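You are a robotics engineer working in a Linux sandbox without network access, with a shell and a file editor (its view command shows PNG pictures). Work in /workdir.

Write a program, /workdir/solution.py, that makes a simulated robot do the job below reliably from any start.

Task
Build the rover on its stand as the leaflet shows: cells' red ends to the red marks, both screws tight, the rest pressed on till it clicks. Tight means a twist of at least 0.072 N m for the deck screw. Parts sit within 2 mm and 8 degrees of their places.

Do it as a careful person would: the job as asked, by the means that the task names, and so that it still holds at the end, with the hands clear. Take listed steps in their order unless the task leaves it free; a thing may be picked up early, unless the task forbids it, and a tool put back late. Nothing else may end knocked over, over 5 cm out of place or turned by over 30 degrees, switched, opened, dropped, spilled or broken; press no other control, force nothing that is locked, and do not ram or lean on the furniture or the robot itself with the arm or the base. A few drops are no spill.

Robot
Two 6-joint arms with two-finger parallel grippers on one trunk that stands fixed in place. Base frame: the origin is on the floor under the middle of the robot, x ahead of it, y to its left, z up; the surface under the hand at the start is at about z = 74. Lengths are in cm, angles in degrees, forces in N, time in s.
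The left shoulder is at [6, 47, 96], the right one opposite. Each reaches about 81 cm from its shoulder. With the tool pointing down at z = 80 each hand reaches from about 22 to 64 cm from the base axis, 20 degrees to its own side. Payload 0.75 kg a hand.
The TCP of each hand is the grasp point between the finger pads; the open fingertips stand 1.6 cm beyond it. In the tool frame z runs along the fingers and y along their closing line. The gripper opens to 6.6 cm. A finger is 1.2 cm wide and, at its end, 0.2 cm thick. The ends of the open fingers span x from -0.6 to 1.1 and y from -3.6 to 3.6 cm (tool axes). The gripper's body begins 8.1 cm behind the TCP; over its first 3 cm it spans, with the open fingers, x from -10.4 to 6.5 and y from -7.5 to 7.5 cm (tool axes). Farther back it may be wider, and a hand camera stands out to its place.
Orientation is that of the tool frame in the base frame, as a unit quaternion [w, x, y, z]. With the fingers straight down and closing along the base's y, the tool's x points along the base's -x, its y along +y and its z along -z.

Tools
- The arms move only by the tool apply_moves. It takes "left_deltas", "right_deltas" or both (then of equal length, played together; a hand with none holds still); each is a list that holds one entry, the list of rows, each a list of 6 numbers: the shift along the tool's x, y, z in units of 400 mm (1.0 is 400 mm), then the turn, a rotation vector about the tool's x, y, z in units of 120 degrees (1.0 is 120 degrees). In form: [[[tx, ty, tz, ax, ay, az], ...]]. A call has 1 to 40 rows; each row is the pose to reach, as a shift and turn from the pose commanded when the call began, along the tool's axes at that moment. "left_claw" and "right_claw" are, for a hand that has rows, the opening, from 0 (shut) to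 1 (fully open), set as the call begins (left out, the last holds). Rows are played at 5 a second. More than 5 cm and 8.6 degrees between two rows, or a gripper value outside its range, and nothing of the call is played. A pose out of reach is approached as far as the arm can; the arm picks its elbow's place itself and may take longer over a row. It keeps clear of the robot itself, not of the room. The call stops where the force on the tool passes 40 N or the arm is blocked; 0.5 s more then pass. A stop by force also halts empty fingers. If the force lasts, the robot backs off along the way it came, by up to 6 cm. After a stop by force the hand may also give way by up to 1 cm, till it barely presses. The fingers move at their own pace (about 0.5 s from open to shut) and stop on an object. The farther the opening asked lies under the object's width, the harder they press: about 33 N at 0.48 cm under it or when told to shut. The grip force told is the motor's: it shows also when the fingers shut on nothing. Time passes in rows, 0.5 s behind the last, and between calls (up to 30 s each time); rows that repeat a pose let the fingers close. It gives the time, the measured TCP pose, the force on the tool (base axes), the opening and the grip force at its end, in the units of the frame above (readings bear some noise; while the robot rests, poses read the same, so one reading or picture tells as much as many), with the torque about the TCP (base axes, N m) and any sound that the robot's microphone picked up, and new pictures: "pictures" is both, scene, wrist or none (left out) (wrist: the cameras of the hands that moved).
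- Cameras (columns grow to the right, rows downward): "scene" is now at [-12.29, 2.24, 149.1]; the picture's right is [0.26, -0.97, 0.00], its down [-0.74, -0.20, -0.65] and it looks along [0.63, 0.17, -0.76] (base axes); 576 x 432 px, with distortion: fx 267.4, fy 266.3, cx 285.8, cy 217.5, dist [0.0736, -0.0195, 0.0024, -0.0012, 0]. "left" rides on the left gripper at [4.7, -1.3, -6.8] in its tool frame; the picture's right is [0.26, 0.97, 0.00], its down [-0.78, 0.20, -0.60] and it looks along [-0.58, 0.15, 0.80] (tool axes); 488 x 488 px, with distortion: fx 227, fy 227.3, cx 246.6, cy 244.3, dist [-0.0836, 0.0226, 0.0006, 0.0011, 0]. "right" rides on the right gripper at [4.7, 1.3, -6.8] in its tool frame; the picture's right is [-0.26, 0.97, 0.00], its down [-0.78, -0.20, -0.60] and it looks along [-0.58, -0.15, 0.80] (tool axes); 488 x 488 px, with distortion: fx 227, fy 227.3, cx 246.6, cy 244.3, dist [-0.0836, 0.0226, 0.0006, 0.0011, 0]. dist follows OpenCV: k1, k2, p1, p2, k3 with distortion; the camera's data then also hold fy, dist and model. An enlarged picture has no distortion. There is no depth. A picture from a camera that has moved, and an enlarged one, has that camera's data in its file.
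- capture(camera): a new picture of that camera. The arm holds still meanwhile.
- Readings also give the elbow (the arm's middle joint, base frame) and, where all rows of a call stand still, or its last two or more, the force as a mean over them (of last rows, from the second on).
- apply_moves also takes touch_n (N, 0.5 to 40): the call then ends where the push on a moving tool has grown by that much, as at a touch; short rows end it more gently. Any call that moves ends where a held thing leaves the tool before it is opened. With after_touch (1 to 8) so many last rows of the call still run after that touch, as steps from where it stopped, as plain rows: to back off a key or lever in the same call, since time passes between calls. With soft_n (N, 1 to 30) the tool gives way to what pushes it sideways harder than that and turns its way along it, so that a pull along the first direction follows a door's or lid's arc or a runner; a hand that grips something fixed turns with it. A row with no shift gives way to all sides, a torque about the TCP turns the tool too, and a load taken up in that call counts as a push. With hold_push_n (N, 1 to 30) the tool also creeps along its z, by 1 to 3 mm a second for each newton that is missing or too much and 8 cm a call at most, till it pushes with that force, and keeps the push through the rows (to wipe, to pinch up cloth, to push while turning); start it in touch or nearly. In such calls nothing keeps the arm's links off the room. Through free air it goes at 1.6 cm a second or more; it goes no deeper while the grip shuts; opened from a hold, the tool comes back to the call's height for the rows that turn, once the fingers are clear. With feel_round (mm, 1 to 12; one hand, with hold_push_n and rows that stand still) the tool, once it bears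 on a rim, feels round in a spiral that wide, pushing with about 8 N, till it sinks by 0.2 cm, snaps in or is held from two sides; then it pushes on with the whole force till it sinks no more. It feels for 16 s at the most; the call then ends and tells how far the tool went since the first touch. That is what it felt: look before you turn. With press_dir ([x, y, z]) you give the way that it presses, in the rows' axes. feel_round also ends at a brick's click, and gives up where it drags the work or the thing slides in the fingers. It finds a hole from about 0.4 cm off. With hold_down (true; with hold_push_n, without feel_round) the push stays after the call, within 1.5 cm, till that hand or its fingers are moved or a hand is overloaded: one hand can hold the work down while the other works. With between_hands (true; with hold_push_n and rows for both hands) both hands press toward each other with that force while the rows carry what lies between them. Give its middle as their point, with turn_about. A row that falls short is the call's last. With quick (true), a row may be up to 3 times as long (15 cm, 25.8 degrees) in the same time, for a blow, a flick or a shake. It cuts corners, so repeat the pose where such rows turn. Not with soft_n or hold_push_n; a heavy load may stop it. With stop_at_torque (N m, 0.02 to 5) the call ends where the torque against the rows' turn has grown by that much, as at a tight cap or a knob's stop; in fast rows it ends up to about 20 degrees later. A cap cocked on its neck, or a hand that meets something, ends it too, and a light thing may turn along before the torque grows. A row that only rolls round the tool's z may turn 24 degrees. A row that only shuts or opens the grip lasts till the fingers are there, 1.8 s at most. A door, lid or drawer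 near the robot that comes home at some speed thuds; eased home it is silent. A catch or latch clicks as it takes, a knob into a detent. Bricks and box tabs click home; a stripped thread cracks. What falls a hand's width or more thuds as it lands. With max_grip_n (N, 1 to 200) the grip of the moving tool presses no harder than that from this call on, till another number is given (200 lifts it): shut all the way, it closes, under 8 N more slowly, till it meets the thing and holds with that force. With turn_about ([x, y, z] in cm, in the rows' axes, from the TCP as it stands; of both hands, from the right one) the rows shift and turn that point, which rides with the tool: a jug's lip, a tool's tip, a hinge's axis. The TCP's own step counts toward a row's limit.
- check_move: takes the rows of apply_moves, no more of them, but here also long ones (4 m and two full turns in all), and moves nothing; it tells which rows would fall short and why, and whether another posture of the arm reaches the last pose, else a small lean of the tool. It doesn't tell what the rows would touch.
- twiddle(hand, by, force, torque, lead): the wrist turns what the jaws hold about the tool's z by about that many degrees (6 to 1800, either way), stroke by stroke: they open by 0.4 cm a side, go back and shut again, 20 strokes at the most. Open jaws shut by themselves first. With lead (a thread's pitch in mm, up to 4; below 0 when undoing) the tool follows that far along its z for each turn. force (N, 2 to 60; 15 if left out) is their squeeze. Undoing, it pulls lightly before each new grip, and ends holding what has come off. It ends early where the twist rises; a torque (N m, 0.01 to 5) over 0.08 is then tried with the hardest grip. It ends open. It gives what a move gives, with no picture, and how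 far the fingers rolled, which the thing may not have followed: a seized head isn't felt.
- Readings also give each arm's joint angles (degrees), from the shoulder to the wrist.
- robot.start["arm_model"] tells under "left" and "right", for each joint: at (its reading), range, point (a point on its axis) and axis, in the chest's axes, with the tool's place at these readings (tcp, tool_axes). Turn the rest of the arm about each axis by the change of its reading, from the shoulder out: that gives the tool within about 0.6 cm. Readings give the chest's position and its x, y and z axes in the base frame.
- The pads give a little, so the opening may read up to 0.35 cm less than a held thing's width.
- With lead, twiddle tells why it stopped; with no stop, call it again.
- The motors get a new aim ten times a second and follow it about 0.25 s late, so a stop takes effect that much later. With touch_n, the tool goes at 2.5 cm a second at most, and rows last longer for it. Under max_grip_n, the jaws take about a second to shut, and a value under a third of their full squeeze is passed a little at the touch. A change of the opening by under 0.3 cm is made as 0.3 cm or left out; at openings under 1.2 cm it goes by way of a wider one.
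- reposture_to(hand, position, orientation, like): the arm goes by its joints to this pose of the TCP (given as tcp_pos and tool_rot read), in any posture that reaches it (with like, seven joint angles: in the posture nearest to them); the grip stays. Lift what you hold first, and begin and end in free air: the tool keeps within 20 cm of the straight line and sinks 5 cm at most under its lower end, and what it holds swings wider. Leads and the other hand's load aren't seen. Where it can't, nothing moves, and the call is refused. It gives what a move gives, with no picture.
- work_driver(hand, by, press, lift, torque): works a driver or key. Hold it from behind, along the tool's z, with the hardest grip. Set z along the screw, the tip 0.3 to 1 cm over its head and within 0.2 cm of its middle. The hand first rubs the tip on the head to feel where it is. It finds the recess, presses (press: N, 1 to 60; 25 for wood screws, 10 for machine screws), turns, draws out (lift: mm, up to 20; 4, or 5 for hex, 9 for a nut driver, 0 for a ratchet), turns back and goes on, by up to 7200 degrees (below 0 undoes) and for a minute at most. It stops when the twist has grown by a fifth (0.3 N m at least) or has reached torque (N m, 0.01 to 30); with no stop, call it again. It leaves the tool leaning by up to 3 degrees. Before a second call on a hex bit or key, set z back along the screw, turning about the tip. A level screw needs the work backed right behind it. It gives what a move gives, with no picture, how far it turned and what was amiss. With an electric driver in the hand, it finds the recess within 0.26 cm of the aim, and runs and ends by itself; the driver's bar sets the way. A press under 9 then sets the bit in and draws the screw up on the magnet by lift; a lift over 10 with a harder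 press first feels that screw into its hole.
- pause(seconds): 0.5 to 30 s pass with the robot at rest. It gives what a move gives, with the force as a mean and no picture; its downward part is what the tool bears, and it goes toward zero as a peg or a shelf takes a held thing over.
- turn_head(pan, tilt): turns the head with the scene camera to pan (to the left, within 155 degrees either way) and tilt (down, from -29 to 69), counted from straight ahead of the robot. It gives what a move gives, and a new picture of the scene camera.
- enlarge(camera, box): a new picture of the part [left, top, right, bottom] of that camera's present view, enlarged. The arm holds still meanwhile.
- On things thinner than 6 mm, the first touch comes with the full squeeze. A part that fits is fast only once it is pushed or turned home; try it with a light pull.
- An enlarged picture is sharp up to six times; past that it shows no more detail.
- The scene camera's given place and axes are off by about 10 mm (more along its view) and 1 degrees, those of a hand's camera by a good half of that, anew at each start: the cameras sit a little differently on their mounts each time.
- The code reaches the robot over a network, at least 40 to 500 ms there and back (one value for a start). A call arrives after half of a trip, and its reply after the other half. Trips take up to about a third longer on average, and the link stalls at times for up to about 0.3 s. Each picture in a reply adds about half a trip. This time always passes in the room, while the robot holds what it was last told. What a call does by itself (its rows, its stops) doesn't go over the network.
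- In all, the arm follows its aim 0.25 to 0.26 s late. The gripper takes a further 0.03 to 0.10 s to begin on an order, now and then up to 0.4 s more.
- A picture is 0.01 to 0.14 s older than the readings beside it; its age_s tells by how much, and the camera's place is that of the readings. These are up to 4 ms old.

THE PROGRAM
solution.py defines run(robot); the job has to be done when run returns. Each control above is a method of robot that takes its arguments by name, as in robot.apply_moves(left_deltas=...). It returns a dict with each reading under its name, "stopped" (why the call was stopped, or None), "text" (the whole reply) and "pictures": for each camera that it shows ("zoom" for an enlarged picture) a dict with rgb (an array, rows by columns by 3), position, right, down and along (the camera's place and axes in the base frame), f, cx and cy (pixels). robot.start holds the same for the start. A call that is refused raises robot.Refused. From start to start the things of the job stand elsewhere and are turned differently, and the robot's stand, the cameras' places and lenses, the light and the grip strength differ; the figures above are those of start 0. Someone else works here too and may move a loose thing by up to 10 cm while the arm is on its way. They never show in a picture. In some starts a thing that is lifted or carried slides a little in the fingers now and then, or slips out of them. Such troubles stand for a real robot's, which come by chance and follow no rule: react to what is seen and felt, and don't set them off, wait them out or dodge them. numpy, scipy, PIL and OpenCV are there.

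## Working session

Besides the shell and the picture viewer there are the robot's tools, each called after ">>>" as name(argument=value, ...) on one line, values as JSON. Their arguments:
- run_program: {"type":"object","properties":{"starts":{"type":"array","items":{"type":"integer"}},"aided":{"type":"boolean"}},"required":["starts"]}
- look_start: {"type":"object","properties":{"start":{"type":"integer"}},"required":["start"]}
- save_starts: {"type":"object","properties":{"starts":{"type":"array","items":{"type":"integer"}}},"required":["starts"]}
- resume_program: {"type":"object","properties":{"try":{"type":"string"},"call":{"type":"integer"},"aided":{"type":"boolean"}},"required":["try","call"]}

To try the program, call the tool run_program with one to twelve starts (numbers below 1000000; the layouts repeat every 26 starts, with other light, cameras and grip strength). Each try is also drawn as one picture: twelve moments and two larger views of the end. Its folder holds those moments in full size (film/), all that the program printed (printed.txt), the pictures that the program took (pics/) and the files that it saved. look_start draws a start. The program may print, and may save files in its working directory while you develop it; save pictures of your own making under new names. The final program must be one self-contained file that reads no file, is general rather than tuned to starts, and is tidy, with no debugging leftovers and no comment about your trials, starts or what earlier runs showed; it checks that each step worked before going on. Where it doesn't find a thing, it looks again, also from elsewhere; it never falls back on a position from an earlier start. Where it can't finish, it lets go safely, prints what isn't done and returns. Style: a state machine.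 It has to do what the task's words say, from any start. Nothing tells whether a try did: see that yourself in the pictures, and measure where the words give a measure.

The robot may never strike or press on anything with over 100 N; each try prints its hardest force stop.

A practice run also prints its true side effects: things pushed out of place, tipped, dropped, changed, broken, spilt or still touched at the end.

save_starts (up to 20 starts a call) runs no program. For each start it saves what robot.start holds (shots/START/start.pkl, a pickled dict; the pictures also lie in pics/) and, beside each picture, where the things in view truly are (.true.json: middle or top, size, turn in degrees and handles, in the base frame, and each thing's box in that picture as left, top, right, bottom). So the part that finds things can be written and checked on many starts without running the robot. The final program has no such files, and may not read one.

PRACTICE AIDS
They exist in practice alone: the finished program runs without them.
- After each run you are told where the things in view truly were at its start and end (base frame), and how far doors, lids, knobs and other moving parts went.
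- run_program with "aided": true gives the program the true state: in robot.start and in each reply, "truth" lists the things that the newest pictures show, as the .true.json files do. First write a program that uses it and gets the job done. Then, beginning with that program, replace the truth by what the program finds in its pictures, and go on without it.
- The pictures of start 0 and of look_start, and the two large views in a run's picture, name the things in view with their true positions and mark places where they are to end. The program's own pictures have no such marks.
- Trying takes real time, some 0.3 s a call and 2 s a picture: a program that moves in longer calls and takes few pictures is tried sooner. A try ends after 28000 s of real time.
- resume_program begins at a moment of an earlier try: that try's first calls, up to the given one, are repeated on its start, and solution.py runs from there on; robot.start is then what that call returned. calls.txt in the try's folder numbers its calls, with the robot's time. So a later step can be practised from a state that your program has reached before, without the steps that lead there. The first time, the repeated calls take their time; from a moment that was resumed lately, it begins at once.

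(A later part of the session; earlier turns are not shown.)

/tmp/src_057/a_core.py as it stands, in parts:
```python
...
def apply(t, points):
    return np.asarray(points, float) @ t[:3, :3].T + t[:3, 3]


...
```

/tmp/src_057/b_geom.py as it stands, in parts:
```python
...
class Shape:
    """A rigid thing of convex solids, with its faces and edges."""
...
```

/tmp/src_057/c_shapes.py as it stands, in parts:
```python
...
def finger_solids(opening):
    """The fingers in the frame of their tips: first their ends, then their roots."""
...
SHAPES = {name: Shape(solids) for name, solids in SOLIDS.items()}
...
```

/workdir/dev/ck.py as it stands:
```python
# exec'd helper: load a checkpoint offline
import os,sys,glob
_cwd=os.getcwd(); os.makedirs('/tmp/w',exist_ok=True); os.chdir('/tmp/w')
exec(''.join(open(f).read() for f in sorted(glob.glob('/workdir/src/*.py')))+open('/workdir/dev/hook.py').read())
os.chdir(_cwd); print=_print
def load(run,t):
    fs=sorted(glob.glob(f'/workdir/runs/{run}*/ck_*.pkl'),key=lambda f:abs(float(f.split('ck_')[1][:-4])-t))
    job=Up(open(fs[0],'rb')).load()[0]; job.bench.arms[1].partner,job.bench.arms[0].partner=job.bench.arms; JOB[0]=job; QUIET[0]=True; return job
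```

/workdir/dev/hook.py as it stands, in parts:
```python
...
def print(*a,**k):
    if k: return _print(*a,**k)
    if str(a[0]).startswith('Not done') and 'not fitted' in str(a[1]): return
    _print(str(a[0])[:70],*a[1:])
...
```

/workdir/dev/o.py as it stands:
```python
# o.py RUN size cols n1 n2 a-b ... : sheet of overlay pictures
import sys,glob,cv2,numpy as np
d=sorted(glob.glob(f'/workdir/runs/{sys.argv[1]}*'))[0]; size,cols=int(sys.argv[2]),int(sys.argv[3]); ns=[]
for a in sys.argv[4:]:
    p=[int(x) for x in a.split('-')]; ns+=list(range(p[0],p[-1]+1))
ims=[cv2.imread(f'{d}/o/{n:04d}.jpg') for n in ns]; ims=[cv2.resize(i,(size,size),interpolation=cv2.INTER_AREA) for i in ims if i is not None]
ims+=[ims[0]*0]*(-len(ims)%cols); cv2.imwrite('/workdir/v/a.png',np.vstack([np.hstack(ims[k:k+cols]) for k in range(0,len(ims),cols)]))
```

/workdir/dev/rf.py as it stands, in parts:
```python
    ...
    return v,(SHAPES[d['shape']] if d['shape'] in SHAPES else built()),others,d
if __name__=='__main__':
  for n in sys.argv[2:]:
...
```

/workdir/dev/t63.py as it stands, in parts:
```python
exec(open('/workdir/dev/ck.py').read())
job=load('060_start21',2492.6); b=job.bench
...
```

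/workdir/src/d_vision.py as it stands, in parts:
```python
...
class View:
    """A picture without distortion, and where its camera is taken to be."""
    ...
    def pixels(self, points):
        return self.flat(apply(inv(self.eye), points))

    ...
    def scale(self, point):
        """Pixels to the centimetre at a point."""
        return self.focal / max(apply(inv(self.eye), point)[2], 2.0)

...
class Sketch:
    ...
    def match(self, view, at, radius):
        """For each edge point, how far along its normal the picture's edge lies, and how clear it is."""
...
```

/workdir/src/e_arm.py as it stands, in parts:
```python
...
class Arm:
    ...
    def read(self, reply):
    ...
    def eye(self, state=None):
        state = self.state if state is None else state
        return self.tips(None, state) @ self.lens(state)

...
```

View /workdir/v/a.png

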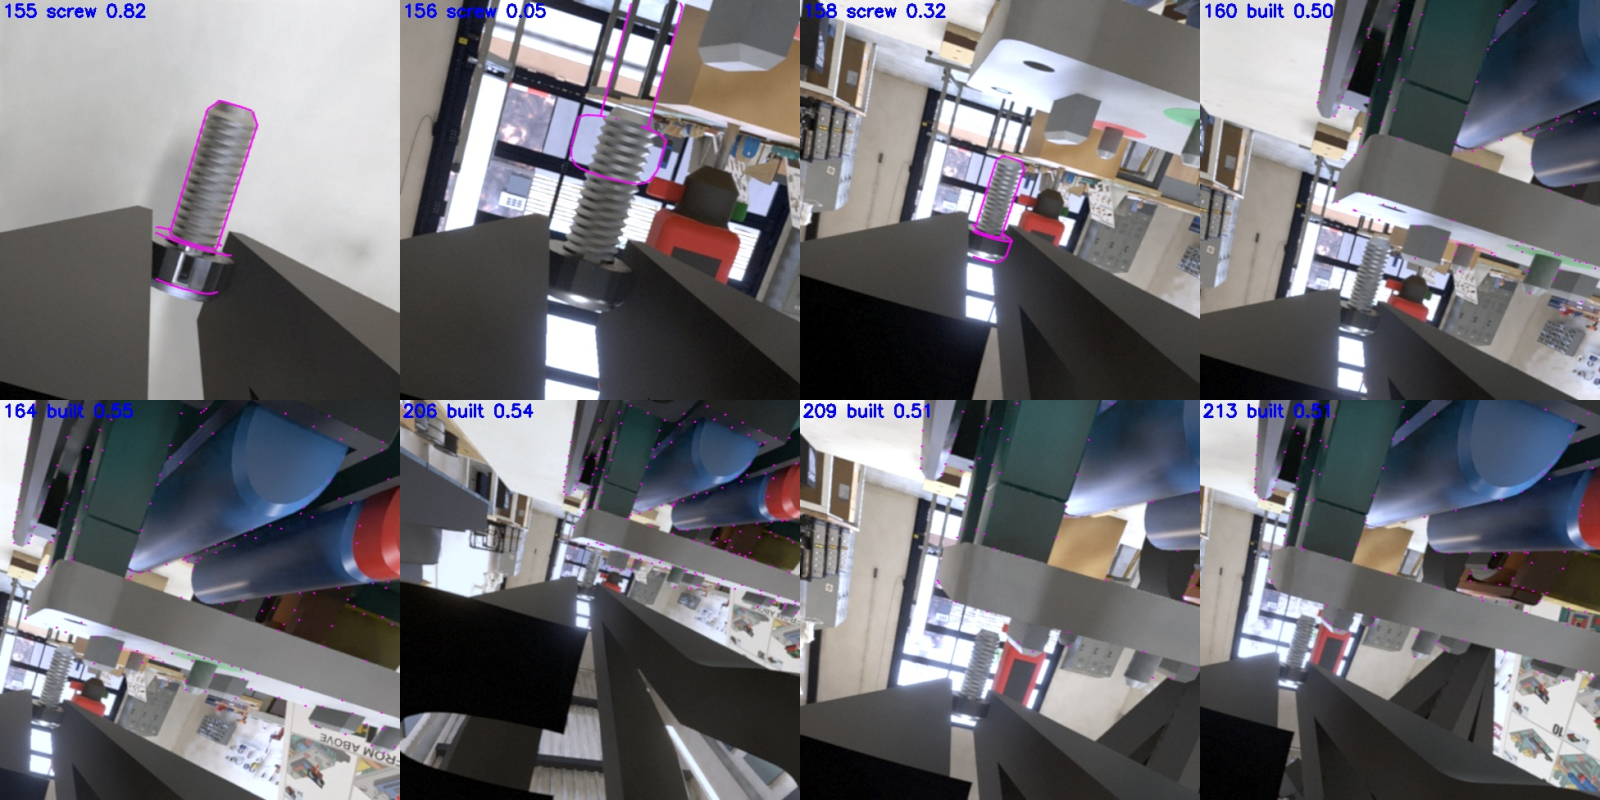

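```bash
cd /workdir && grep -n "^pick t.*screw\|^set_down\|^advance" runs/060_start22/notes.txt | cut -c1-150 | sed -n 1,60p; grep -n "def ramp" -A3 src/a_core.py; awk '/^insert t1634/,/^set_down t1665/' runs/060_start22/notes.txt | cut -c1-150;  awk '/^set_down t1665/,/^check t1973/' runs/060_start22/notes.txt | grep -v '^   #' | cut -c1-150
```

```text
103:set_down t381 w233 clip
134:set_down t550 w355 clip
181:set_down t760 w451 cell
265:pick t1098 w689 screw right cost 13.6 direct False screw tilt 15>15 w0.9 at [ 33. -16.  74.]
273:set_down t1136 w705 screw
279:pick t1154 w724 screw left cost 6.9 direct True screw tilt 11>80 w0.9 at [30.  1. 74.]
361:set_down t1340 w888 screw
366:pick t1354 w901 screw left cost 6.1 direct True screw tilt 4>80 w0.9 at [52. 11. 74.]
435:set_down t1517 w1082 screw
440:pick t1530 w1104 screw left cost 9.0 direct True screw tilt 11>70 w0.9 at [52. 11. 74.]
487:set_down t1665 w1213 screw
496:pick t1691 w1243 screw left cost 9.3 direct True screw tilt 11>70 w0.9 at [29.  2. 74.]
542:pick t1831 w1350 screw right cost 15.8 direct False screw tilt 23>23 w0.9 at [ 63. -13.  74.]
551:set_down t1866 w1367 screw
558:pick t1890 w1382 screw right cost 7.1 direct True screw tilt 31>50 w0.9 at [ 34. -29.  74.]
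609:pick t2033 w1491 screw right cost 16.2 direct False screw tilt 65>23 w0.9 at [ 52. -11.  83.]
616:pick t2047 w1500 screw right cost 22.0 direct False screw tilt 74>32 w0.9 at [ 52. -12.  83.]
631:pick t2073 w1515 screw right cost 0.8 direct True screw tilt 4>20 w0.9 at [ 53. -12.  83.]
638:pick t2087 w1521 screw right cost 1.8 direct True screw tilt 8>20 w0.9 at [ 52. -11.  81.]
645:pick t2100 w1528 screw right cost 7.4 direct True screw tilt 17>30 w0.9 at [ 52. -11.  81.]
798:set_down t2594 w1843 sonar
870:set_down t2899 w2029 green dome
insert t1634 w1179 screw
   #303 built 0.59 sh0.58 [ 0.04 -0.07  0.07 -0.12  0.01  0.02] n7 r0.7 0.3s
   #304 built 0.60 sh0.57 [ 0.04 -0.08  0.07 -0.1   0.02 -0.01] n25 r0.7 0.8s
  hold 15 [ 0.  -0.2  4. ] 0
   #305 built 0.81 sh0.89 [-0.02 -0.09  0.02  0.12  0.16  0.03] n7 r0.8 0.2s
  !! Trouble("the left arm can't reach")
recover t1656 w1198 screw
carry t1665 w1205 screw
   #306 screw 0.24 sh0.53 [-0.13 -0.15 -0.01 -6.82 -1.25 -0.54] n7 r0.9 0.4s
   #307 screw 0.30 sh0.48 [ -0.21  -0.1    0.04 -12.85  -2.49   1.12] n25 r0.9 1.2s
   #308 screw 0.38 sh0.50 [  0.24  -0.39  -1.91 -47.74 -11.13   8.18] n7 r2.5 0.7s
   #309 screw 0.38 sh0.50 [  0.24  -0.39  -1.91 -47.74 -11.13   8.18] n25 r2.5 1.1s
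set_down t1665 w1213 screw
set_down t1665 w1213 screw
CK call 667
choose t1691 w1229 screw
pick t1691 w1243 screw left cost 9.3 direct True screw tilt 11>70 w0.9 at [29.  2. 74.]
  touch -0.05
  off [-0.21 -0.11  0.1 ]
carry t1728 w1257 screw
watch t1746 w1275 screw
  watch 1 [-0.07 -0.05 -0.02  3.63 -6.2   1.22] [0.69 0.54 0.47]
  watch 2 [0.04 0.03 0.03 1.02 0.69 0.02] [ 0.58 -0.65  0.5 ]
insert t1783 w1304 screw
  hold 15 [ 0.  -0.2  4. ] 0
 R aim [0 0 0]: m [ -2   0 109] 0.1 F [-4  6  5] g 0.78 28.2  #343
 R 0.35: m [-1 -6 32] 0.2 F [-5  8  5] g 0.78 28.2  #343
 R 0: m [-5 -1 -5] 0.1 F [-6 10  5] g 0.78 27.7  #343
check t1821 w1341 screw
  check (np.float64(0.71), array([-0.03, -0.01, -0.03, -0.42,  0.39, -1.35]))
CK call 719
choose t1831 w1347 screw
pick t1831 w1350 screw right cost 15.8 direct False screw tilt 23>23 w0.9 at [ 63. -13.  74.]
  touch -0.01
  off [-0.02 -0.01  0.08]
carry t1866 w1364 screw
set_down t1866 w1367 screw
CK call 742
choose t1890 w1381 screw
pick t1890 w1382 screw right cost 7.1 direct True screw tilt 31>50 w0.9 at [ 34. -29.  74.]
  touch 0.03
  off [-0.1   0.06  0.12]
carry t1924 w1395 screw
insert t1935 w1404 screw
  hold 17 [-3.97 -3.77  0.32] 40
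 R aim [0 0 0]: m [  6   0 103] 0.3 F [-9 -3  2] g 0.78 27.8  #362
 R 0.35: m [ 0 -1 50] 0.2 F [-3 -1  4] g 0.78 28.3  #362
 R 0: m [-3 -2 11] 0.2 F [0 0 4] g 0.78 27.4  #362
check t1973 w1439 screw
```

```bash
cd /workdir && grep -n "ramp" src/a_core.py src/b_geom.py | head -3; cat > dev/t64.py <<'E'
import re,glob,sys,collections
kind=sys.argv[1]
for f in sorted(glob.glob('/workdir/runs/0[4-9]*/notes.txt')):
    if f<'/workdir/runs/047': continue
    L=[l.rstrip() for l in open(f) if not l.startswith('   #')]
    out=[]
    for i,l in enumerate(L):
        m=re.match(r'pick t\d+ w\d+ (.*) (left|right) cost (\S+) direct (\w+) (.*) tilt (\d+)>(\d+) w(\S+)',l)
        if m and m[5]==kind and m[4]=='True':
            ev=''
            for k in L[i+1:]:
                if k.startswith(('pick t','take_driver','choose')): break
                if k.startswith('watch'): ev+='w'
                if ' R aim' in k: ev+='a'
                if '!!' in k: ev+='!'+re.sub(r'.*Trouble\(.','',k)[4:22]+'|'
            out.append(f'{m[2][0]}{m[3]} {m[6]}>{m[7]} {ev}')
    if out: print(f.split('/')[3][:3],f.split('/')[3][9:],' ; '.join(out))
E
python3 dev/t64.py screw
```

```text
047 4 r7.8 11>70 w!rover can't be mad|w!rover can't be mad| ; r6.7 41>40 a ; l12.1 21>60 aa
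047 5 r7.1 31>50 aa ; r7.2 11>70 a
047 6 r6.5 41>40 aa ; r7.2 11>70 a
047 7 r8.0 31>50 wa ; r9.1 11>80 a
048 10 r7.2 41>40 !grip on the screw | ; r6.9 41>40 a ; r12.0 41>40 waa
048 11 r6.3 11>70 !screw is not where| ; r6.5 11>70 a ; r7.1 41>40 a!right arm was stop| ; r7.2 11>70 a
052 13 r6.4 41>40 a ; r10.4 41>40 a
052 15 r6.3 11>70 wa ; r7.2 11>70 wa
052 16 l6.1 4>80 waa ; r9.2 11>70 wa
057 17 r9.8 21>60 a ; l11.4 20>70 !grip on the screw | ; l8.6 20>60 !grip on the screw | ; l16.7 23>70 !grip on the screw | ; l11.6 20>60 !grip on the screw | ; l17.2 21>60 !grip on the screw |
057 18 l7.8 11>80 wa ; l1.0 20>20 a
057 19 r6.8 41>40 wa ; r7.4 11>70 a
060 21 r6.3 11>70 !rover can't be mad| ; l6.6 4>80 wa ; r10.1 11>70 wa
060 22 l6.9 11>80 w!rover can't be mad|w!rover can't be mad| ; l6.1 4>80 w!rover can't be mad|w!rover can't be mad| ; l9.0 11>70 w!left arm can't rea| ; l9.3 11>70 wa ; r7.1 31>50 a!screw is not in it| ; r0.8 4>20 !screw is not where| ; r1.8 8>20 !right arm can't re| ; r7.4 17>30 a
060 23 l9.5 11>80 wa ; r8.2 4>80 a
```

```bash
cd /workdir && awk '/^check t1973/,/^choose t2100/' runs/060_start22/notes.txt | cut -c1-130 | grep -v "n700" | head -70
```

```text
check t1973 w1439 screw
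   #363 built 0.82 sh0.07 [-0.06 -0.09  0.01 -0.22 -0.25 -0.06] n7 r0.8 0.5s
   #364 screw 0.25 sh0.76 [-0.02 -0.24 -0.4   1.    0.09  0.76] n1 r0.7 0.2s
  check (np.float64(0.25), array([ 0.24, -0.02, -0.4 , -0.07,  1.  ,  0.76]))
   #365 built 0.81 sh0.09 [ 0.01 -0.04  0.01 -0.12 -0.22 -0.01] n7 r0.8 0.8s
   #366 screw 0.23 sh0.79 [ 0.01 -0.35 -0.35  2.57 -2.06  0.81] n1 r0.7 0.2s
  check (np.float64(0.23), array([ 0.36, -0.01, -0.35,  2.11,  2.53,  0.81]))
  !! Trouble('the screw is not in its place')
recover t1985 w1447 screw
CK call 783
choose t1987 w1448 screw
   #367 screw -1.00 sh0.00 [0. 0. 0. 0. 0. 0.] n1 r2.5 0.2s
hunt t1989 w1450 screw
   #368 screw 0.52 sh0.36 [  0.04   0.17  -0.01  -0.03  -0.02 179.52] n26 r1.0 0.1s
   #369 screw 0.14 sh1.00 [-0.39 -0.97  0.54 78.69 15.9  -0.26] n26 r1.0 0.1s
   #373 screw 0.22 sh1.00 [ 0.29 -2.37  0.1  -0.34 -0.09 -6.05] n25 r2.5 0.9s
   #374 screw 0.42 sh0.86 [   3.06   -1.96    0.13   -4.42 -178.33   -4.23] n2 r2.5 0.2s
   #375 screw 0.27 sh0.87 [  1.68  -1.96  -0.16  -0.98  -0.21 107.49] n25 r2.5 1.4s
   #376 screw 0.31 sh1.00 [   0.49   -1.8     0.24   12.13 -179.22    0.29] n2 r2.5 0.8s
   #377 screw 0.25 sh1.00 [-0.04  2.78 -0.11  0.58 -0.02 -6.76] n25 r2.5 1.3s
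   #378 screw 0.14 sh1.00 [ 0.2  -0.41 -0.33  0.31 -3.45  2.51] n2 r2.5 0.3s
   #379 screw 0.44 sh0.30 [ -0.23  -0.21  -0.     0.02   0.08 151.34] n26 r1.0 0.2s
   #380 screw 0.43 sh1.00 [  0.09  -0.65  -0.02   0.68   0.14 -15.83] n26 r1.0 0.1s
   #381 screw 0.26 sh0.77 [ -0.12  -1.43  -0.01  -0.07  -0.47 159.11] n26 r1.0 0.1s
   #382 screw 0.37 sh1.00 [  0.26   0.22   0.07   0.99   0.05 -13.21] n26 r1.0 0.2s
   #386 screw 0.69 sh1.00 [-0.75  0.06  1.79 11.1  -1.66  9.91] n1 r2.5 0.3s
CK call 811
choose t2033 w1488 screw
pick t2033 w1491 screw right cost 16.2 direct False screw tilt 65>23 w0.9 at [ 52. -11.  83.]
   #387 screw 0.34 sh1.00 [ 0.7  -1.2   0.59  0.5  -2.09 -3.04] n1 r0.8 0.3s
  !! Trouble('the screw is not where it was')
recover t2042 w1495 screw
CK call 814
choose t2044 w1495 screw
   #388 screw 0.58 sh1.00 [ 0.57 -0.62 -0.15 16.45  8.99  5.14] n1 r2.5 0.3s
pick t2047 w1500 screw right cost 22.0 direct False screw tilt 74>32 w0.9 at [ 52. -12.  83.]
   #389 screw 0.10 sh1.00 [ -0.31   0.83  -0.5  -12.36   3.84  -3.84] n1 r0.8 0.2s
  !! Trouble('the screw is not where it was')
recover t2059 w1504 screw
CK call 819
choose t2061 w1505 screw
   #390 screw 0.42 sh0.96 [-0.05  0.2  -1.06  0.16  3.73  8.92] n1 r2.5 0.2s
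hunt t2064 w1507 screw
   #391 screw 0.63 sh0.35 [ -0.22  -0.49   0.02   0.13   0.02 -46.84] n26 r1.0 0.1s
   #395 screw 0.60 sh1.00 [ 0.59 -0.61  1.21  1.32  1.51  6.11] n1 r2.5 0.3s
CK call 825
choose t2073 w1514 screw
pick t2073 w1515 screw right cost 0.8 direct True screw tilt 4>20 w0.9 at [ 53. -12.  83.]
   #396 screw -1.00 sh0.00 [0. 0. 0. 0. 0. 0.] n1 r0.8 0.0s
  !! Trouble('the screw is not where it was')
recover t2083 w1518 screw
CK call 828
choose t2084 w1519 screw
   #397 screw 0.63 sh0.91 [-1.1   1.33 -2.35 -7.29 -7.85 -1.54] n1 r2.5 0.2s
pick t2087 w1521 screw right cost 1.8 direct True screw tilt 8>20 w0.9 at [ 52. -11.  81.]
   #398 screw 0.88 sh0.89 [  0.07  -0.09   0.03 -10.76  -5.42  -2.12] n1 r0.8 0.2s
   #399 screw 0.62 sh0.86 [ -0.04  -0.17  -0.16 -10.11   8.02   4.41] n1 r0.8 0.3s
  !! Trouble("the right arm can't reach")
recover t2095 w1525 screw
CK call 837
choose t2100 w1526 screw
```

```bash
cd /workdir && python3 dev/o.py 060_start22 400 4 360 362 364 366 386 397 398 399
```

```text
(no output)
```

View /workdir/v/a.png

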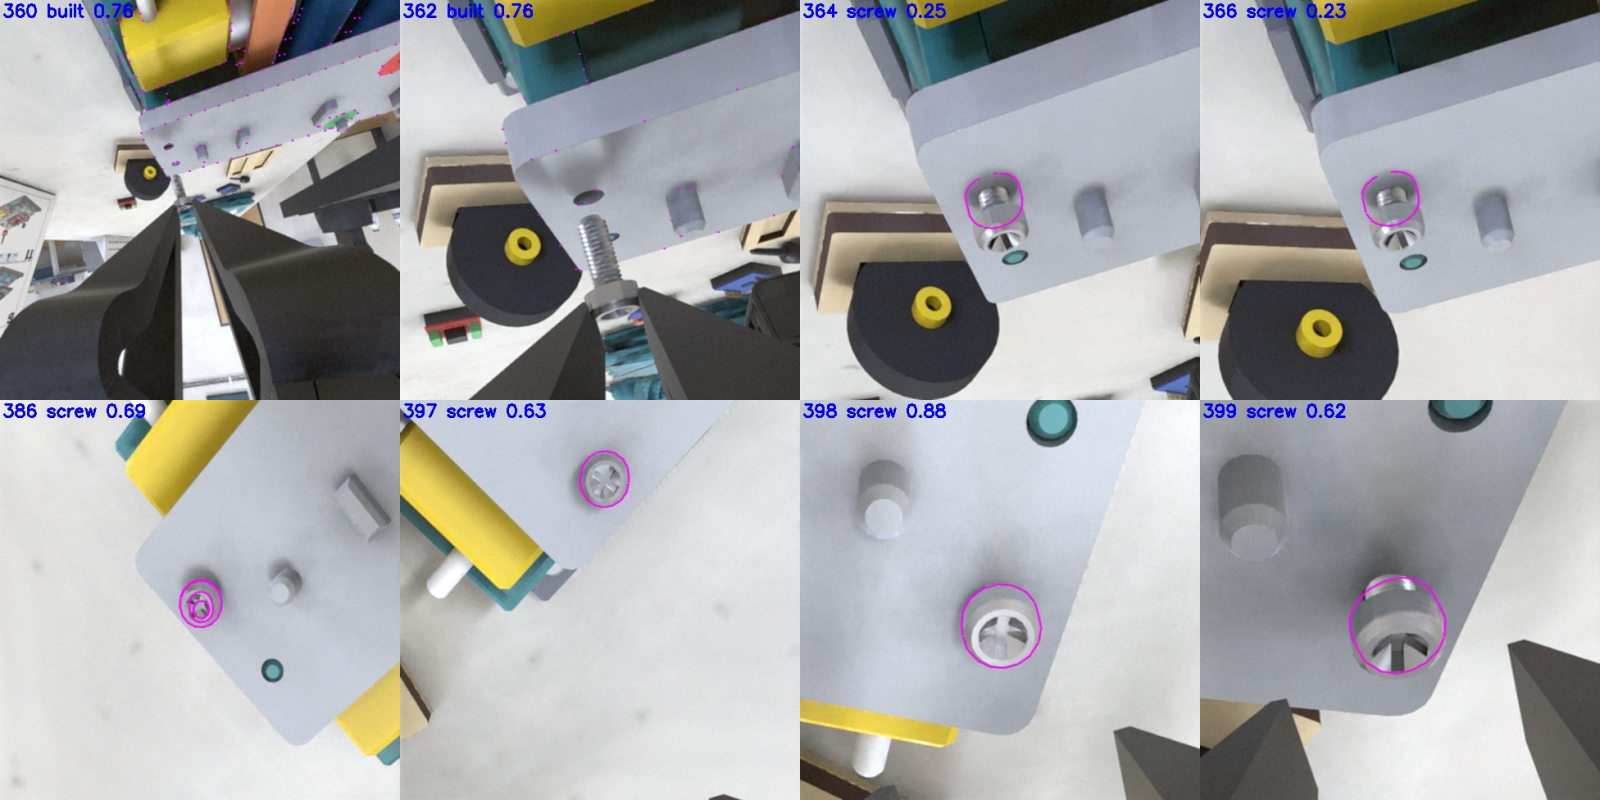

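```bash
cd /workdir && cat dev/hook.py | cut -c1-220 | head -70; grep -n "^def \|^class \|    def " src/d_vision.py; sed -n '/^def locate/,/^def seeds/p' src/d_vision.py | head -70; grep -n "ramp *=\|def ramp" -A2 src/*.py
```

```text
# ---- development only
import pickle,time,os,traceback,re
np.set_printoptions(suppress=True,precision=2,linewidth=200)
os.makedirs('o',exist_ok=True); NOTE=open('notes.txt','w'); T0=time.time(); NPIC=[0]; NOW=[0.]; CALLS=[0]
def note(*a): print(*a,file=NOTE,flush=True)
def show(v,g=.8): return np.ascontiguousarray((np.clip(v.image/1.15,0,1)**g*255).astype(np.uint8)[...,::-1])
def keep(v): return dict(image=v.image.astype(np.float16),focal=v.focal,centre=v.centre,eye=v.eye.copy())
def name_of(shape): return next((k for k,s in SHAPES.items() if s is shape),'fingers' if len(shape.planes)==2 else 'built')
_locate=locate; QUIET=[True]
def locate(view,shape,guesses,reach,spread,others=(),tries=3,sampled=False):
    t0=time.time(); f=_locate(view,shape,guesses,reach,spread,others,tries,sampled)
    if view.size.max()<1000 and not QUIET[0]:
        NPIC[0]+=1; n=NPIC[0]; im=show(view); t=f.pose if f else guesses[0]
        view.cover(others); s=Sketch(view,shape,t,500)
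        for u in s.at: cv2.circle(im,tuple(np.round(u*8).astype(int)),5,(255,0,255),-1,cv2.LINE_AA,3)
        txt=f'{n} {name_of(shape)} {f.score if f else -1:.2f}'; cv2.putText(im,txt,(3,20),0,.7,(255,0,0),2); cv2.imwrite(f'o/{n:04d}.jpg',im)
        note('   #'+txt,f'sh{f.share if f else 0:.2f}',step_to(guesses[0],t,shape.centre),f'n{len(guesses)} r{reach:.1f} {time.time()-t0:.1f}s')
        pickle.dump(dict(jpg=cv2.imencode('.jpg',(np.clip(view.image/1.5,0,1)*255).astype(np.uint8),[1,97])[1],focal=view.focal,centre=view.centre,eye=view.eye,shape=name_of(shape),
            guesses=np.array(guesses),reach=reach,spread=spread,pose=t,others=[(name_of(s),p) for s,p in others],opening=[a.opening for a in JOB[0].bench.arms],done=len(JOB[0].bench.fitted),rover=JOB[0].bench.rover),open
    return f
_read=Arm.read; LAST={}
def read(self,reply): NOW[0]=reply['time_s']; LAST.clear(); LAST.update(reply); _read(self,reply)
Arm.read=read
JOB=[None]
def traced(name):
    f=getattr(Job,name)
    @functools.wraps(f)
    def g(self,*a):
        if name=='choose': checkpoint(self)
        JOB[0]=self; QUIET[0]=name=='survey'; p=self.plan
        note(f'{name} t{NOW[0]:.0f} w{time.time()-T0:.0f}',self.todo[0].kind if self.todo else '',*([p.arm.hand,f'cost {p.cost:.1f} direct {p.direct} {p.part.kind} tilt {angle_between((p.part.pose@p.pick)[:3,2],-EZ):.0f}
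        try: return f(self,*a)
        except Exception as e:
            note('  !!',repr(e))
            if not isinstance(e,Trouble): traceback.print_exc()
            raise
    setattr(Job,name,g)
for _n in 'survey calibrate choose hunt pick carry set_down insert watch mend check poke take_driver drive return_driver recover reseat finish abandon'.split():
    if hasattr(Job,_n): traced(_n)
def report(job,force,goal=None):
    b,p=job.bench,job.plan; a=job.arm; R=b.rover; goal=p.goal if goal is None else goal; sh=SHAPES['bit' if a.load is b.driver else p.part.kind]; F=np.array(LAST[a.hand+'_wrist_force']); text=a.heard
    loc=lambda t,g:np.r_[R[:3,:3].T@step_to(g,t,sh.centre)[:3],R[:3,:3].T@step_to(g,t,sh.centre)[3:]]; I=lambda v:v.round().astype(int)
    if not a.load: note(f' P {force}',I(100*R[:3,:3].T@(a.tips()-job.poking)[:3,3]),'F',I(F),'g',a.opening,LAST[a.hand+'_gripper_force'],text); return
    t=a.tips()@a.held(); m=loc(t,goal); note(f' R {force}: m',I(m[:3]*100),f'{norm(m[3:]):.1f}','F',I(F),'g',a.opening,LAST[a.hand+'_gripper_force'],text,f'#{NPIC[0]}')
SEEN=[0,'feel',26]
_play=Arm.play; TQ=open('torque.txt','w')
def play(self,aims,opening=None,**o):
    t=_play(self,aims,opening,**o); h=self.hand
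    print(HANDS.index(h),*np.r_[inverse(h,self.aim),self.joints,LAST[h+'_wrist_force'],LAST[h+'_torque']].round(3),file=TQ,flush=True); return t
Arm.play=play

import sys,types,glob,io
def brief(t): return ' | '.join(l for l in t.split('\n') if l and not re.match('(left|right)_|chest|head |time_s|(left|right) joints allow|stops so far',l))
class Proxy:
    def __init__(s,r): s.r=r; s.start=r.start; s.Refused=r.Refused
    def __getattr__(s,n):
        f=getattr(s.r,n)
        def g(**k):
            CALLS[0]+=1; r=f(**k)
            if 'time_s' in r: NOW[0]=r['time_s']
            t=brief(r.get('text',''))
            if t and n!='enlarge': note('   >',CALLS[0],n,t[:400])
            return r
        return g
ROBOT=[None]
class Pk(pickle.Pickler):
    def persistent_id(s,o):
        if isinstance(o,Proxy): return ('robot',0)
        if isinstance(o,type) and globals().get(o.__name__) is o and o.__module__==__name__: return ('class',o.__name__)
        if isinstance(o,Shape): return next((('shape',k) for k,v in SHAPES.items() if v is o),None)
15:def ramp(x):
19:def tones(image):
26:def likeness(hsv, colour):
34:def table_tint(rgb):
46:def balanced(rgb, tint):
55:class View:
58:    def __init__(self, image, focal, centre, eye):
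62:    def flat(self, points):
66:    def pixels(self, points):
69:    def rays(self, pixels):
72:    def ground(self, pixels, height):
77:    def scale(self, point):
81:    def within(self, pixels, margin=0):
84:    def patch(self, low, high, scale):
94:    def painted(self, scale):
96:        def disc(size):
99:        def closed(image, size):
108:    def render(self, things, stride=1):
114:    def cover(self, things):
120:    def covering(self, pixels):
125:    def smooth(self):
129:    def hsv(self):
132:    def shows(self, pixels, colours):
136:    def unexplained(self, things, margin, colours=range(len(COLOURS))):
142:    def layers(self, margin):
153:class Sketch:
156:    def __init__(self, view, shape, t, edges=150, faces=200):
195:    def slide(self, windows):
210:    def match(self, view, at, radius):
231:class Fit:
234:    def __init__(self, t, score, on_edges, surprise, information, share):
239:def pixel_rates(view, points, centre):
249:def refine(view, shape, t, expected, prior, radii, edges):
277:def locate(view, shape, guesses, reach, spread, others=(), tries=3, sampled=False):
328:def screw_fit(plain, painted, t, expected, prior):
340:def explained(view, shape, t, others):
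347:def shaft_sign(view, t):
361:def seeds(view, colour, size, height, others, allowed, count, on_top=False):
382:def upright(kind, t):
387:def yawed(kind, rests, place, step):
393:def patch_size(shape):
397:def search(view, kind, rests, others, allowed, count):
409:def lumps(view, others, allowed):
425:def table_edges(view, middle, on_it):
def locate(view, shape, guesses, reach, spread, others=(), tries=3, sampled=False):
    """The best fit of a shape within a reach (cm) of some guessed poses, or None.

    The spread is the uncertainty of a guess: six deviations, or their covariance.
    Sampled guesses are only points to start from: the first is the one that is expected."""
    spread = np.diag(np.square(spread)) if np.ndim(spread) == 1 else spread
    prior, centre = np.linalg.inv(spread), apply(guesses[0], shape.centre)
    scale = view.scale(centre)
    corners = np.vstack([view.pixels(apply(t, shape.points[::3])) for t in guesses])
    low, high = corners.min(0) - (reach + 0.3) * scale - 6, corners.max(0) + (reach + 0.3) * scale + 6
    finest = min(1.0, max(45.0, 90 / shape.radius) / scale)
    shrink = min(finest, max(7.0, 22 / shape.radius, 7 / reach) / scale)
    sizes = np.geomspace(shrink, finest, int(np.log2(finest / shrink) + 1.8))
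    if view.patch(low, high, shrink) is None:
        return None
    if glitters := GLITTER in shape.colours:
        finest = min(finest, 60 / scale)
        fine = view.patch(low, high, finest).painted(scale * finest)
        levels = [fine.patch((0, 0), fine.size, size) for size in (min(shrink / finest, 1), 1)]
    else:
        levels = [view.patch(low, high, size) for size in sizes]
    coarse = levels[0]
    coarse.cover(others)
    radius = int(np.ceil(reach * scale * shrink))
    windows = sliding_window_view(coarse.layers(radius), (2 * radius + 1,) * 2, axis=(1, 2))
    edges = int(np.clip(12 * len(shape.planes), 100, 500))
    slides = [Sketch(coarse, shape, t, edges // 2).slide(windows) for t in guesses]
    fits = []
    for k in np.argsort([-score for score, _ in slides])[:tries]:
        if slides[k][0] < max(0.25, 0.8 * max(score for score, _ in slides)):
            break
        centre = apply(guesses[k], shape.centre)
        slopes = pixel_rates(coarse, centre[None], centre)[0]
        t = nudged(guesses[k], centre, spread @ slopes.T @ np.linalg.solve(slopes @ spread @ slopes.T, slides[k][1]))
        expected = guesses[0] if sampled else guesses[k]
        fits.append((refine(coarse, shape, t, expected, prior, (3, 1.5), edges), expected))
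    for guess in guesses[:tries // 2] if sampled else ():
        fits.append((refine(coarse, shape, guess, guesses[0], prior, (2, 1.5), edges), guesses[0]))
    for level in levels[1:]:
        level.cover(others)
        best = max((fit.score for fit, _ in fits if fit), default=0)
        fits = [(refine(level, shape, fit.pose, expected, prior, (3, 1.5), 2 * edges), expected)
                for fit, expected in fits if fit and fit.score > best - 0.1 - 0.2 * glitters]
    if glitters and scale > 25:
        plain = view.patch(low, high, finest)
        plain.cover(others)
        fits = [(screw_fit(plain, levels[1], nudged(fit.pose, fit.pose[:3, 3], step), expected, prior), expected)
                for fit, expected in fits if fit for step in SCREW_STEPS]
    return max((fit for fit, _ in fits if fit), key=lambda fit: fit.score, default=None)


def screw_fit(plain, painted, t, expected, prior):
    """Draws a screw's pose onto the edges of a close view; it should also match the patch that glitters there."""
    scale = plain.scale(t[:3, 3])
    fit = refine(plain, SHAPES["plain screw"], t, expected, prior, (0.1 * scale, 3, 2), 200)
    if fit:
        sketch = Sketch(plain, SHAPES["screw"], fit.pose)
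        beyond = (sketch.at + 0.3 * scale * sketch.normal)[sketch.outer < 0]
        spill = painted.shows(beyond, GLITTER).sum() / (len(beyond) + 10)
        fit.score = np.sqrt(fit.on_edges * sketch.weights @ painted.shows(sketch.spots, GLITTER)) - spill - fit.surprise
    return fit


def explained(view, shape, t, others):
    """Whether other things account for the colours that a shape at a pose would show."""
    view.cover(others)
    sketch = Sketch(view, shape, t)
    return sketch.weights @ (view.covering(sketch.spots)[1] == sketch.colours) > 0.6


src/d_vision.py:15:def ramp(x):
src/d_vision.py-16-    return np.clip(x, 0, 1)
src/d_vision.py-17-
```

```bash
cd /workdir && sed -n '/^class Fit/,/^def locate/p' src/d_vision.py; grep -n "SCREW_STEPS\|plain screw\|SCREW_RISE\|SCREW_HOLES" src/c_shapes.py src/d_vision.py | cut -c1-220; grep -n "pickle.dump(dict" -A1 dev/hook.py | cut -c200-420; grep -ln "jpg" dev/*.py | head -20; for f in runs/0[4-6]*/notes.txt; do grep -A3 "^check t.*screw" $f | grep " screw .* r0.7" | awk '{printf "%s ",$3}'; done
```

```text
class Fit:
    """A pose found in a view, with a score from 0 to 1 and the information about a step at the shape's centre."""

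    def __init__(self, t, score, on_edges, surprise, information, share):
        self.pose, self.score, self.on_edges, self.surprise = t, score - surprise, on_edges, surprise
        self.information, self.share = information, share


def pixel_rates(view, points, centre):
    """How the pixels of points move with a step about a centre: (n, 2, 6)."""
    seen = apply(inv(view.eye), points)
    out = np.zeros((len(seen), 2, 3))
    out[:, 0, 0] = out[:, 1, 1] = 1
    out[:, :, 2] = -seen[:, :2] / seen[:, 2:]
    out = (out * (view.focal / seen[:, 2, None, None])) @ view.eye[:3, :3].T
    return np.concatenate([out, np.radians(np.cross((points - centre)[:, None], out))], axis=2)


def refine(view, shape, t, expected, prior, radii, edges):
    """Draws a pose onto the picture's edges; the prior is the information about the expected pose."""
    for radius in radii:
        sketch = Sketch(view, shape, t, edges)
        if len(sketch.at) < 10 or not len(sketch.spots):
            return None
        for _ in range(4):
            centre, points = apply(t, shape.centre), apply(t, sketch.points)
            offset, clear = sketch.match(view, view.pixels(points), radius)
            slopes = np.einsum("nk,nkj->nj", sketch.normal, pixel_rates(view, points, centre))
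            pull, step = prior @ step_to(t, expected, shape.centre), np.zeros(6)
            for width in (radius, radius / 1.5, radius / 2, radius / 2):
                weight = clear / (1 + ((offset - slopes @ step) / width) ** 2) ** 2 * 3 / radius
                information = slopes.T @ (slopes * weight[:, None])
                step = np.linalg.solve(information + prior, slopes.T @ (weight * offset) + pull)
            t = nudged(t, centre, step)
            if np.std(slopes @ step) < 0.06:
                break
    counts = np.where(sketch.inner == sketch.outer, 0.4, 1.0)
    on_edges = np.average(np.sqrt(clear) * np.exp(-((offset - slopes @ step) / 1.2) ** 2), weights=counts)
    in_colour = sketch.weights @ view.shows(sketch.spots, sketch.colours)
    rim = (sketch.outer < 0) & (sketch.behind < 0) & (sketch.inner != SHINY)
    beyond = (sketch.at + (2 + 0.2 * view.scale(centre)) * sketch.normal)[rim]
    spill = view.shows(beyond, sketch.inner[rim]).sum() / (rim.sum() + 10)
    away = step_to(t, expected, shape.centre)
    return Fit(t, np.sqrt(on_edges * in_colour) - 0.5 * spill, on_edges, 0.006 * away @ prior @ away, information / 10, sketch.share)


def locate(view, shape, guesses, reach, spread, others=(), tries=3, sampled=False):
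src/c_shapes.py:9:SCREW_HOLES, SCREW_RISE = ((-1.8, -6.2), (1.1, 6.7)), 0.47  # how far a screw stands out before it is driven
src/c_shapes.py:24:    for x, y in SCREW_HOLES:
src/c_shapes.py:61:    for hole in SCREW_HOLES:
src/c_shapes.py:161:          "plain screw": screw_solids("shiny") + spot(0.36, 0.42, "table") + spot(0.29, 0.423, "steel"),
src/d_vision.py:12:SCREW_STEPS = np.array([(0, 0, 0, 0, 0, 0), (0.1, 0, 0, 0, 0, 8), (0, 0.1, 0, 0, 0, -8), (-0.1, 0, 0, 0, 0, 8), (0, -0.1, 0, 0, 0, -8)])
src/d_vision.py:324:                for fit, expected in fits if fit for step in SCREW_STEPS]
src/d_vision.py:331:    fit = refine(plain, SHAPES["plain screw"], t, expected, prior, (0.1 * scale, 3, 2), 200)

JOB[0].bench.rover),open(f'o/{n:04d}.pkl','wb'))
dev/e12.py
dev/e14.py
dev/hook.py
dev/m_stand3.py
dev/o.py
dev/rf.py
dev/t25.py
dev/t47.py
0.78 -1.00 0.74 0.85 0.58 0.84 0.65 0.93 0.89 0.68 0.87 0.74 0.77 0.89 0.78 -0.00 0.91 0.64 0.86 0.94 0.76 0.84 0.36 0.61 0.10 0.58 0.81 0.18 0.89 0.77 0.63 0.54 0.19 0.71 0.25 0.55 0.30 0.19 
```

```bash
cd /workdir && cat dev/rf.py | cut -c1-250; cat > dev/t65.py <<'E'
exec(open('/workdir/dev/ck.py').read())
import re
def getview(d):
    im=cv2.imdecode(d['jpg'],1).astype(np.float32)/255*1.5
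    return View(im,d['focal'],d['centre'],d['eye'])
def built_shape(done):
    return [(SHAPES['chassis'],np.eye(4))]
def others_of(d):
    out=[]; fs=[Shape(s) for s in finger_solids(1.5)]
    for n,p in d['others']:
        if n in SHAPES: out.append((SHAPES[n],p))
    return out
items=[]
for f in sorted(glob.glob('/workdir/runs/0[4-6]*/notes.txt')):
    inchk=False
    for l in open(f):
        if re.match(r'\w+ t\d',l): inchk=bool(re.match(r'check t.* screw',l))
        m=re.match(r'   #(\d+) screw (\S+) .* n1 r0.7',l)
        if inchk and m and os.path.exists(p:=f'{os.path.dirname(f)}/o/{int(m[1]):04d}.pkl'): items.append((p,float(m[2])))
print(len(items))
if __name__=='__main__' or 1:
  ims=[]
  for p,s in items:
    if s<0.5:
        d=pickle.load(open(p,'rb')); v=getview(d); c=v.pixels(apply(d['guesses'][0],np.array([[0,0,0.]])))[0]; r=1.3*v.scale(d['guesses'][0][:3,3])
        im=cv2.imread(p[:-3]+'jpg'); M=np.float32([[100/r,0,100-c[0]*100/r],[0,100/r,100-c[1]*100/r]]); im=cv2.warpAffine(im,M,(200,200))
        cv2.drawMarker(im,(100,100),(0,255,0),0,8); cv2.putText(im,p.split('/')[3][:3]+p.split('/')[3][9:]+' '+p[-7:-4]+f' {s}',(2,12),0,.45,(255,0,0),1); ims.append(im)
  ims+=[ims[0]*0]*(-len(ims)%8); cv2.imwrite('/workdir/v/a.png',np.vstack([np.hstack(ims[k:k+8]) for k in range(0,len(ims),8)]))
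E
python3 dev/t65.py
```

```text
# re-fit saved pictures offline
exec(open('/workdir/dev/s.py').read())
def case(run,n):
    d=pickle.load(open(sorted(glob.glob(f'/workdir/runs/{run}*'))[0]+f'/o/{n:04d}.pkl','rb'))
    v=View(cv2.imdecode(d['jpg'],1).astype(np.float32)/255*1.5,d['focal'],d['centre'],d['eye'])
    built=lambda:Shape(SOLIDS['chassis']+[p for s in SEATS[:d['done']-1] for p in moved(s.pose,SOLIDS[s.kind])])
    others=[];k=0
    for nm,p in d['others']:
        if nm=='fingers':
            op=d['opening'][int(inv(d['eye']@np.eye(4))[1,3]*0+((inv(p)@d['eye'])[1,3]>0))]; others.append((Shape(finger_solids(op)[k%2]),p)); k+=1
        elif nm in SHAPES: others.append((SHAPES[nm],p))
    return v,(SHAPES[d['shape']] if d['shape'] in SHAPES else built()),others,d
if __name__=='__main__':
  for n in sys.argv[2:]:
    v,sh,others,d=case(sys.argv[1],int(n)); t0=time.time(); f=locate(v,sh,list(d['guesses']),d['reach'],d['spread'],others,5)
    print(n,d['shape'],round(f.score,2) if f else None,step_to(d['guesses'][0],f.pose,sh.centre) if f else '',round(time.time()-t0,2))
47
```

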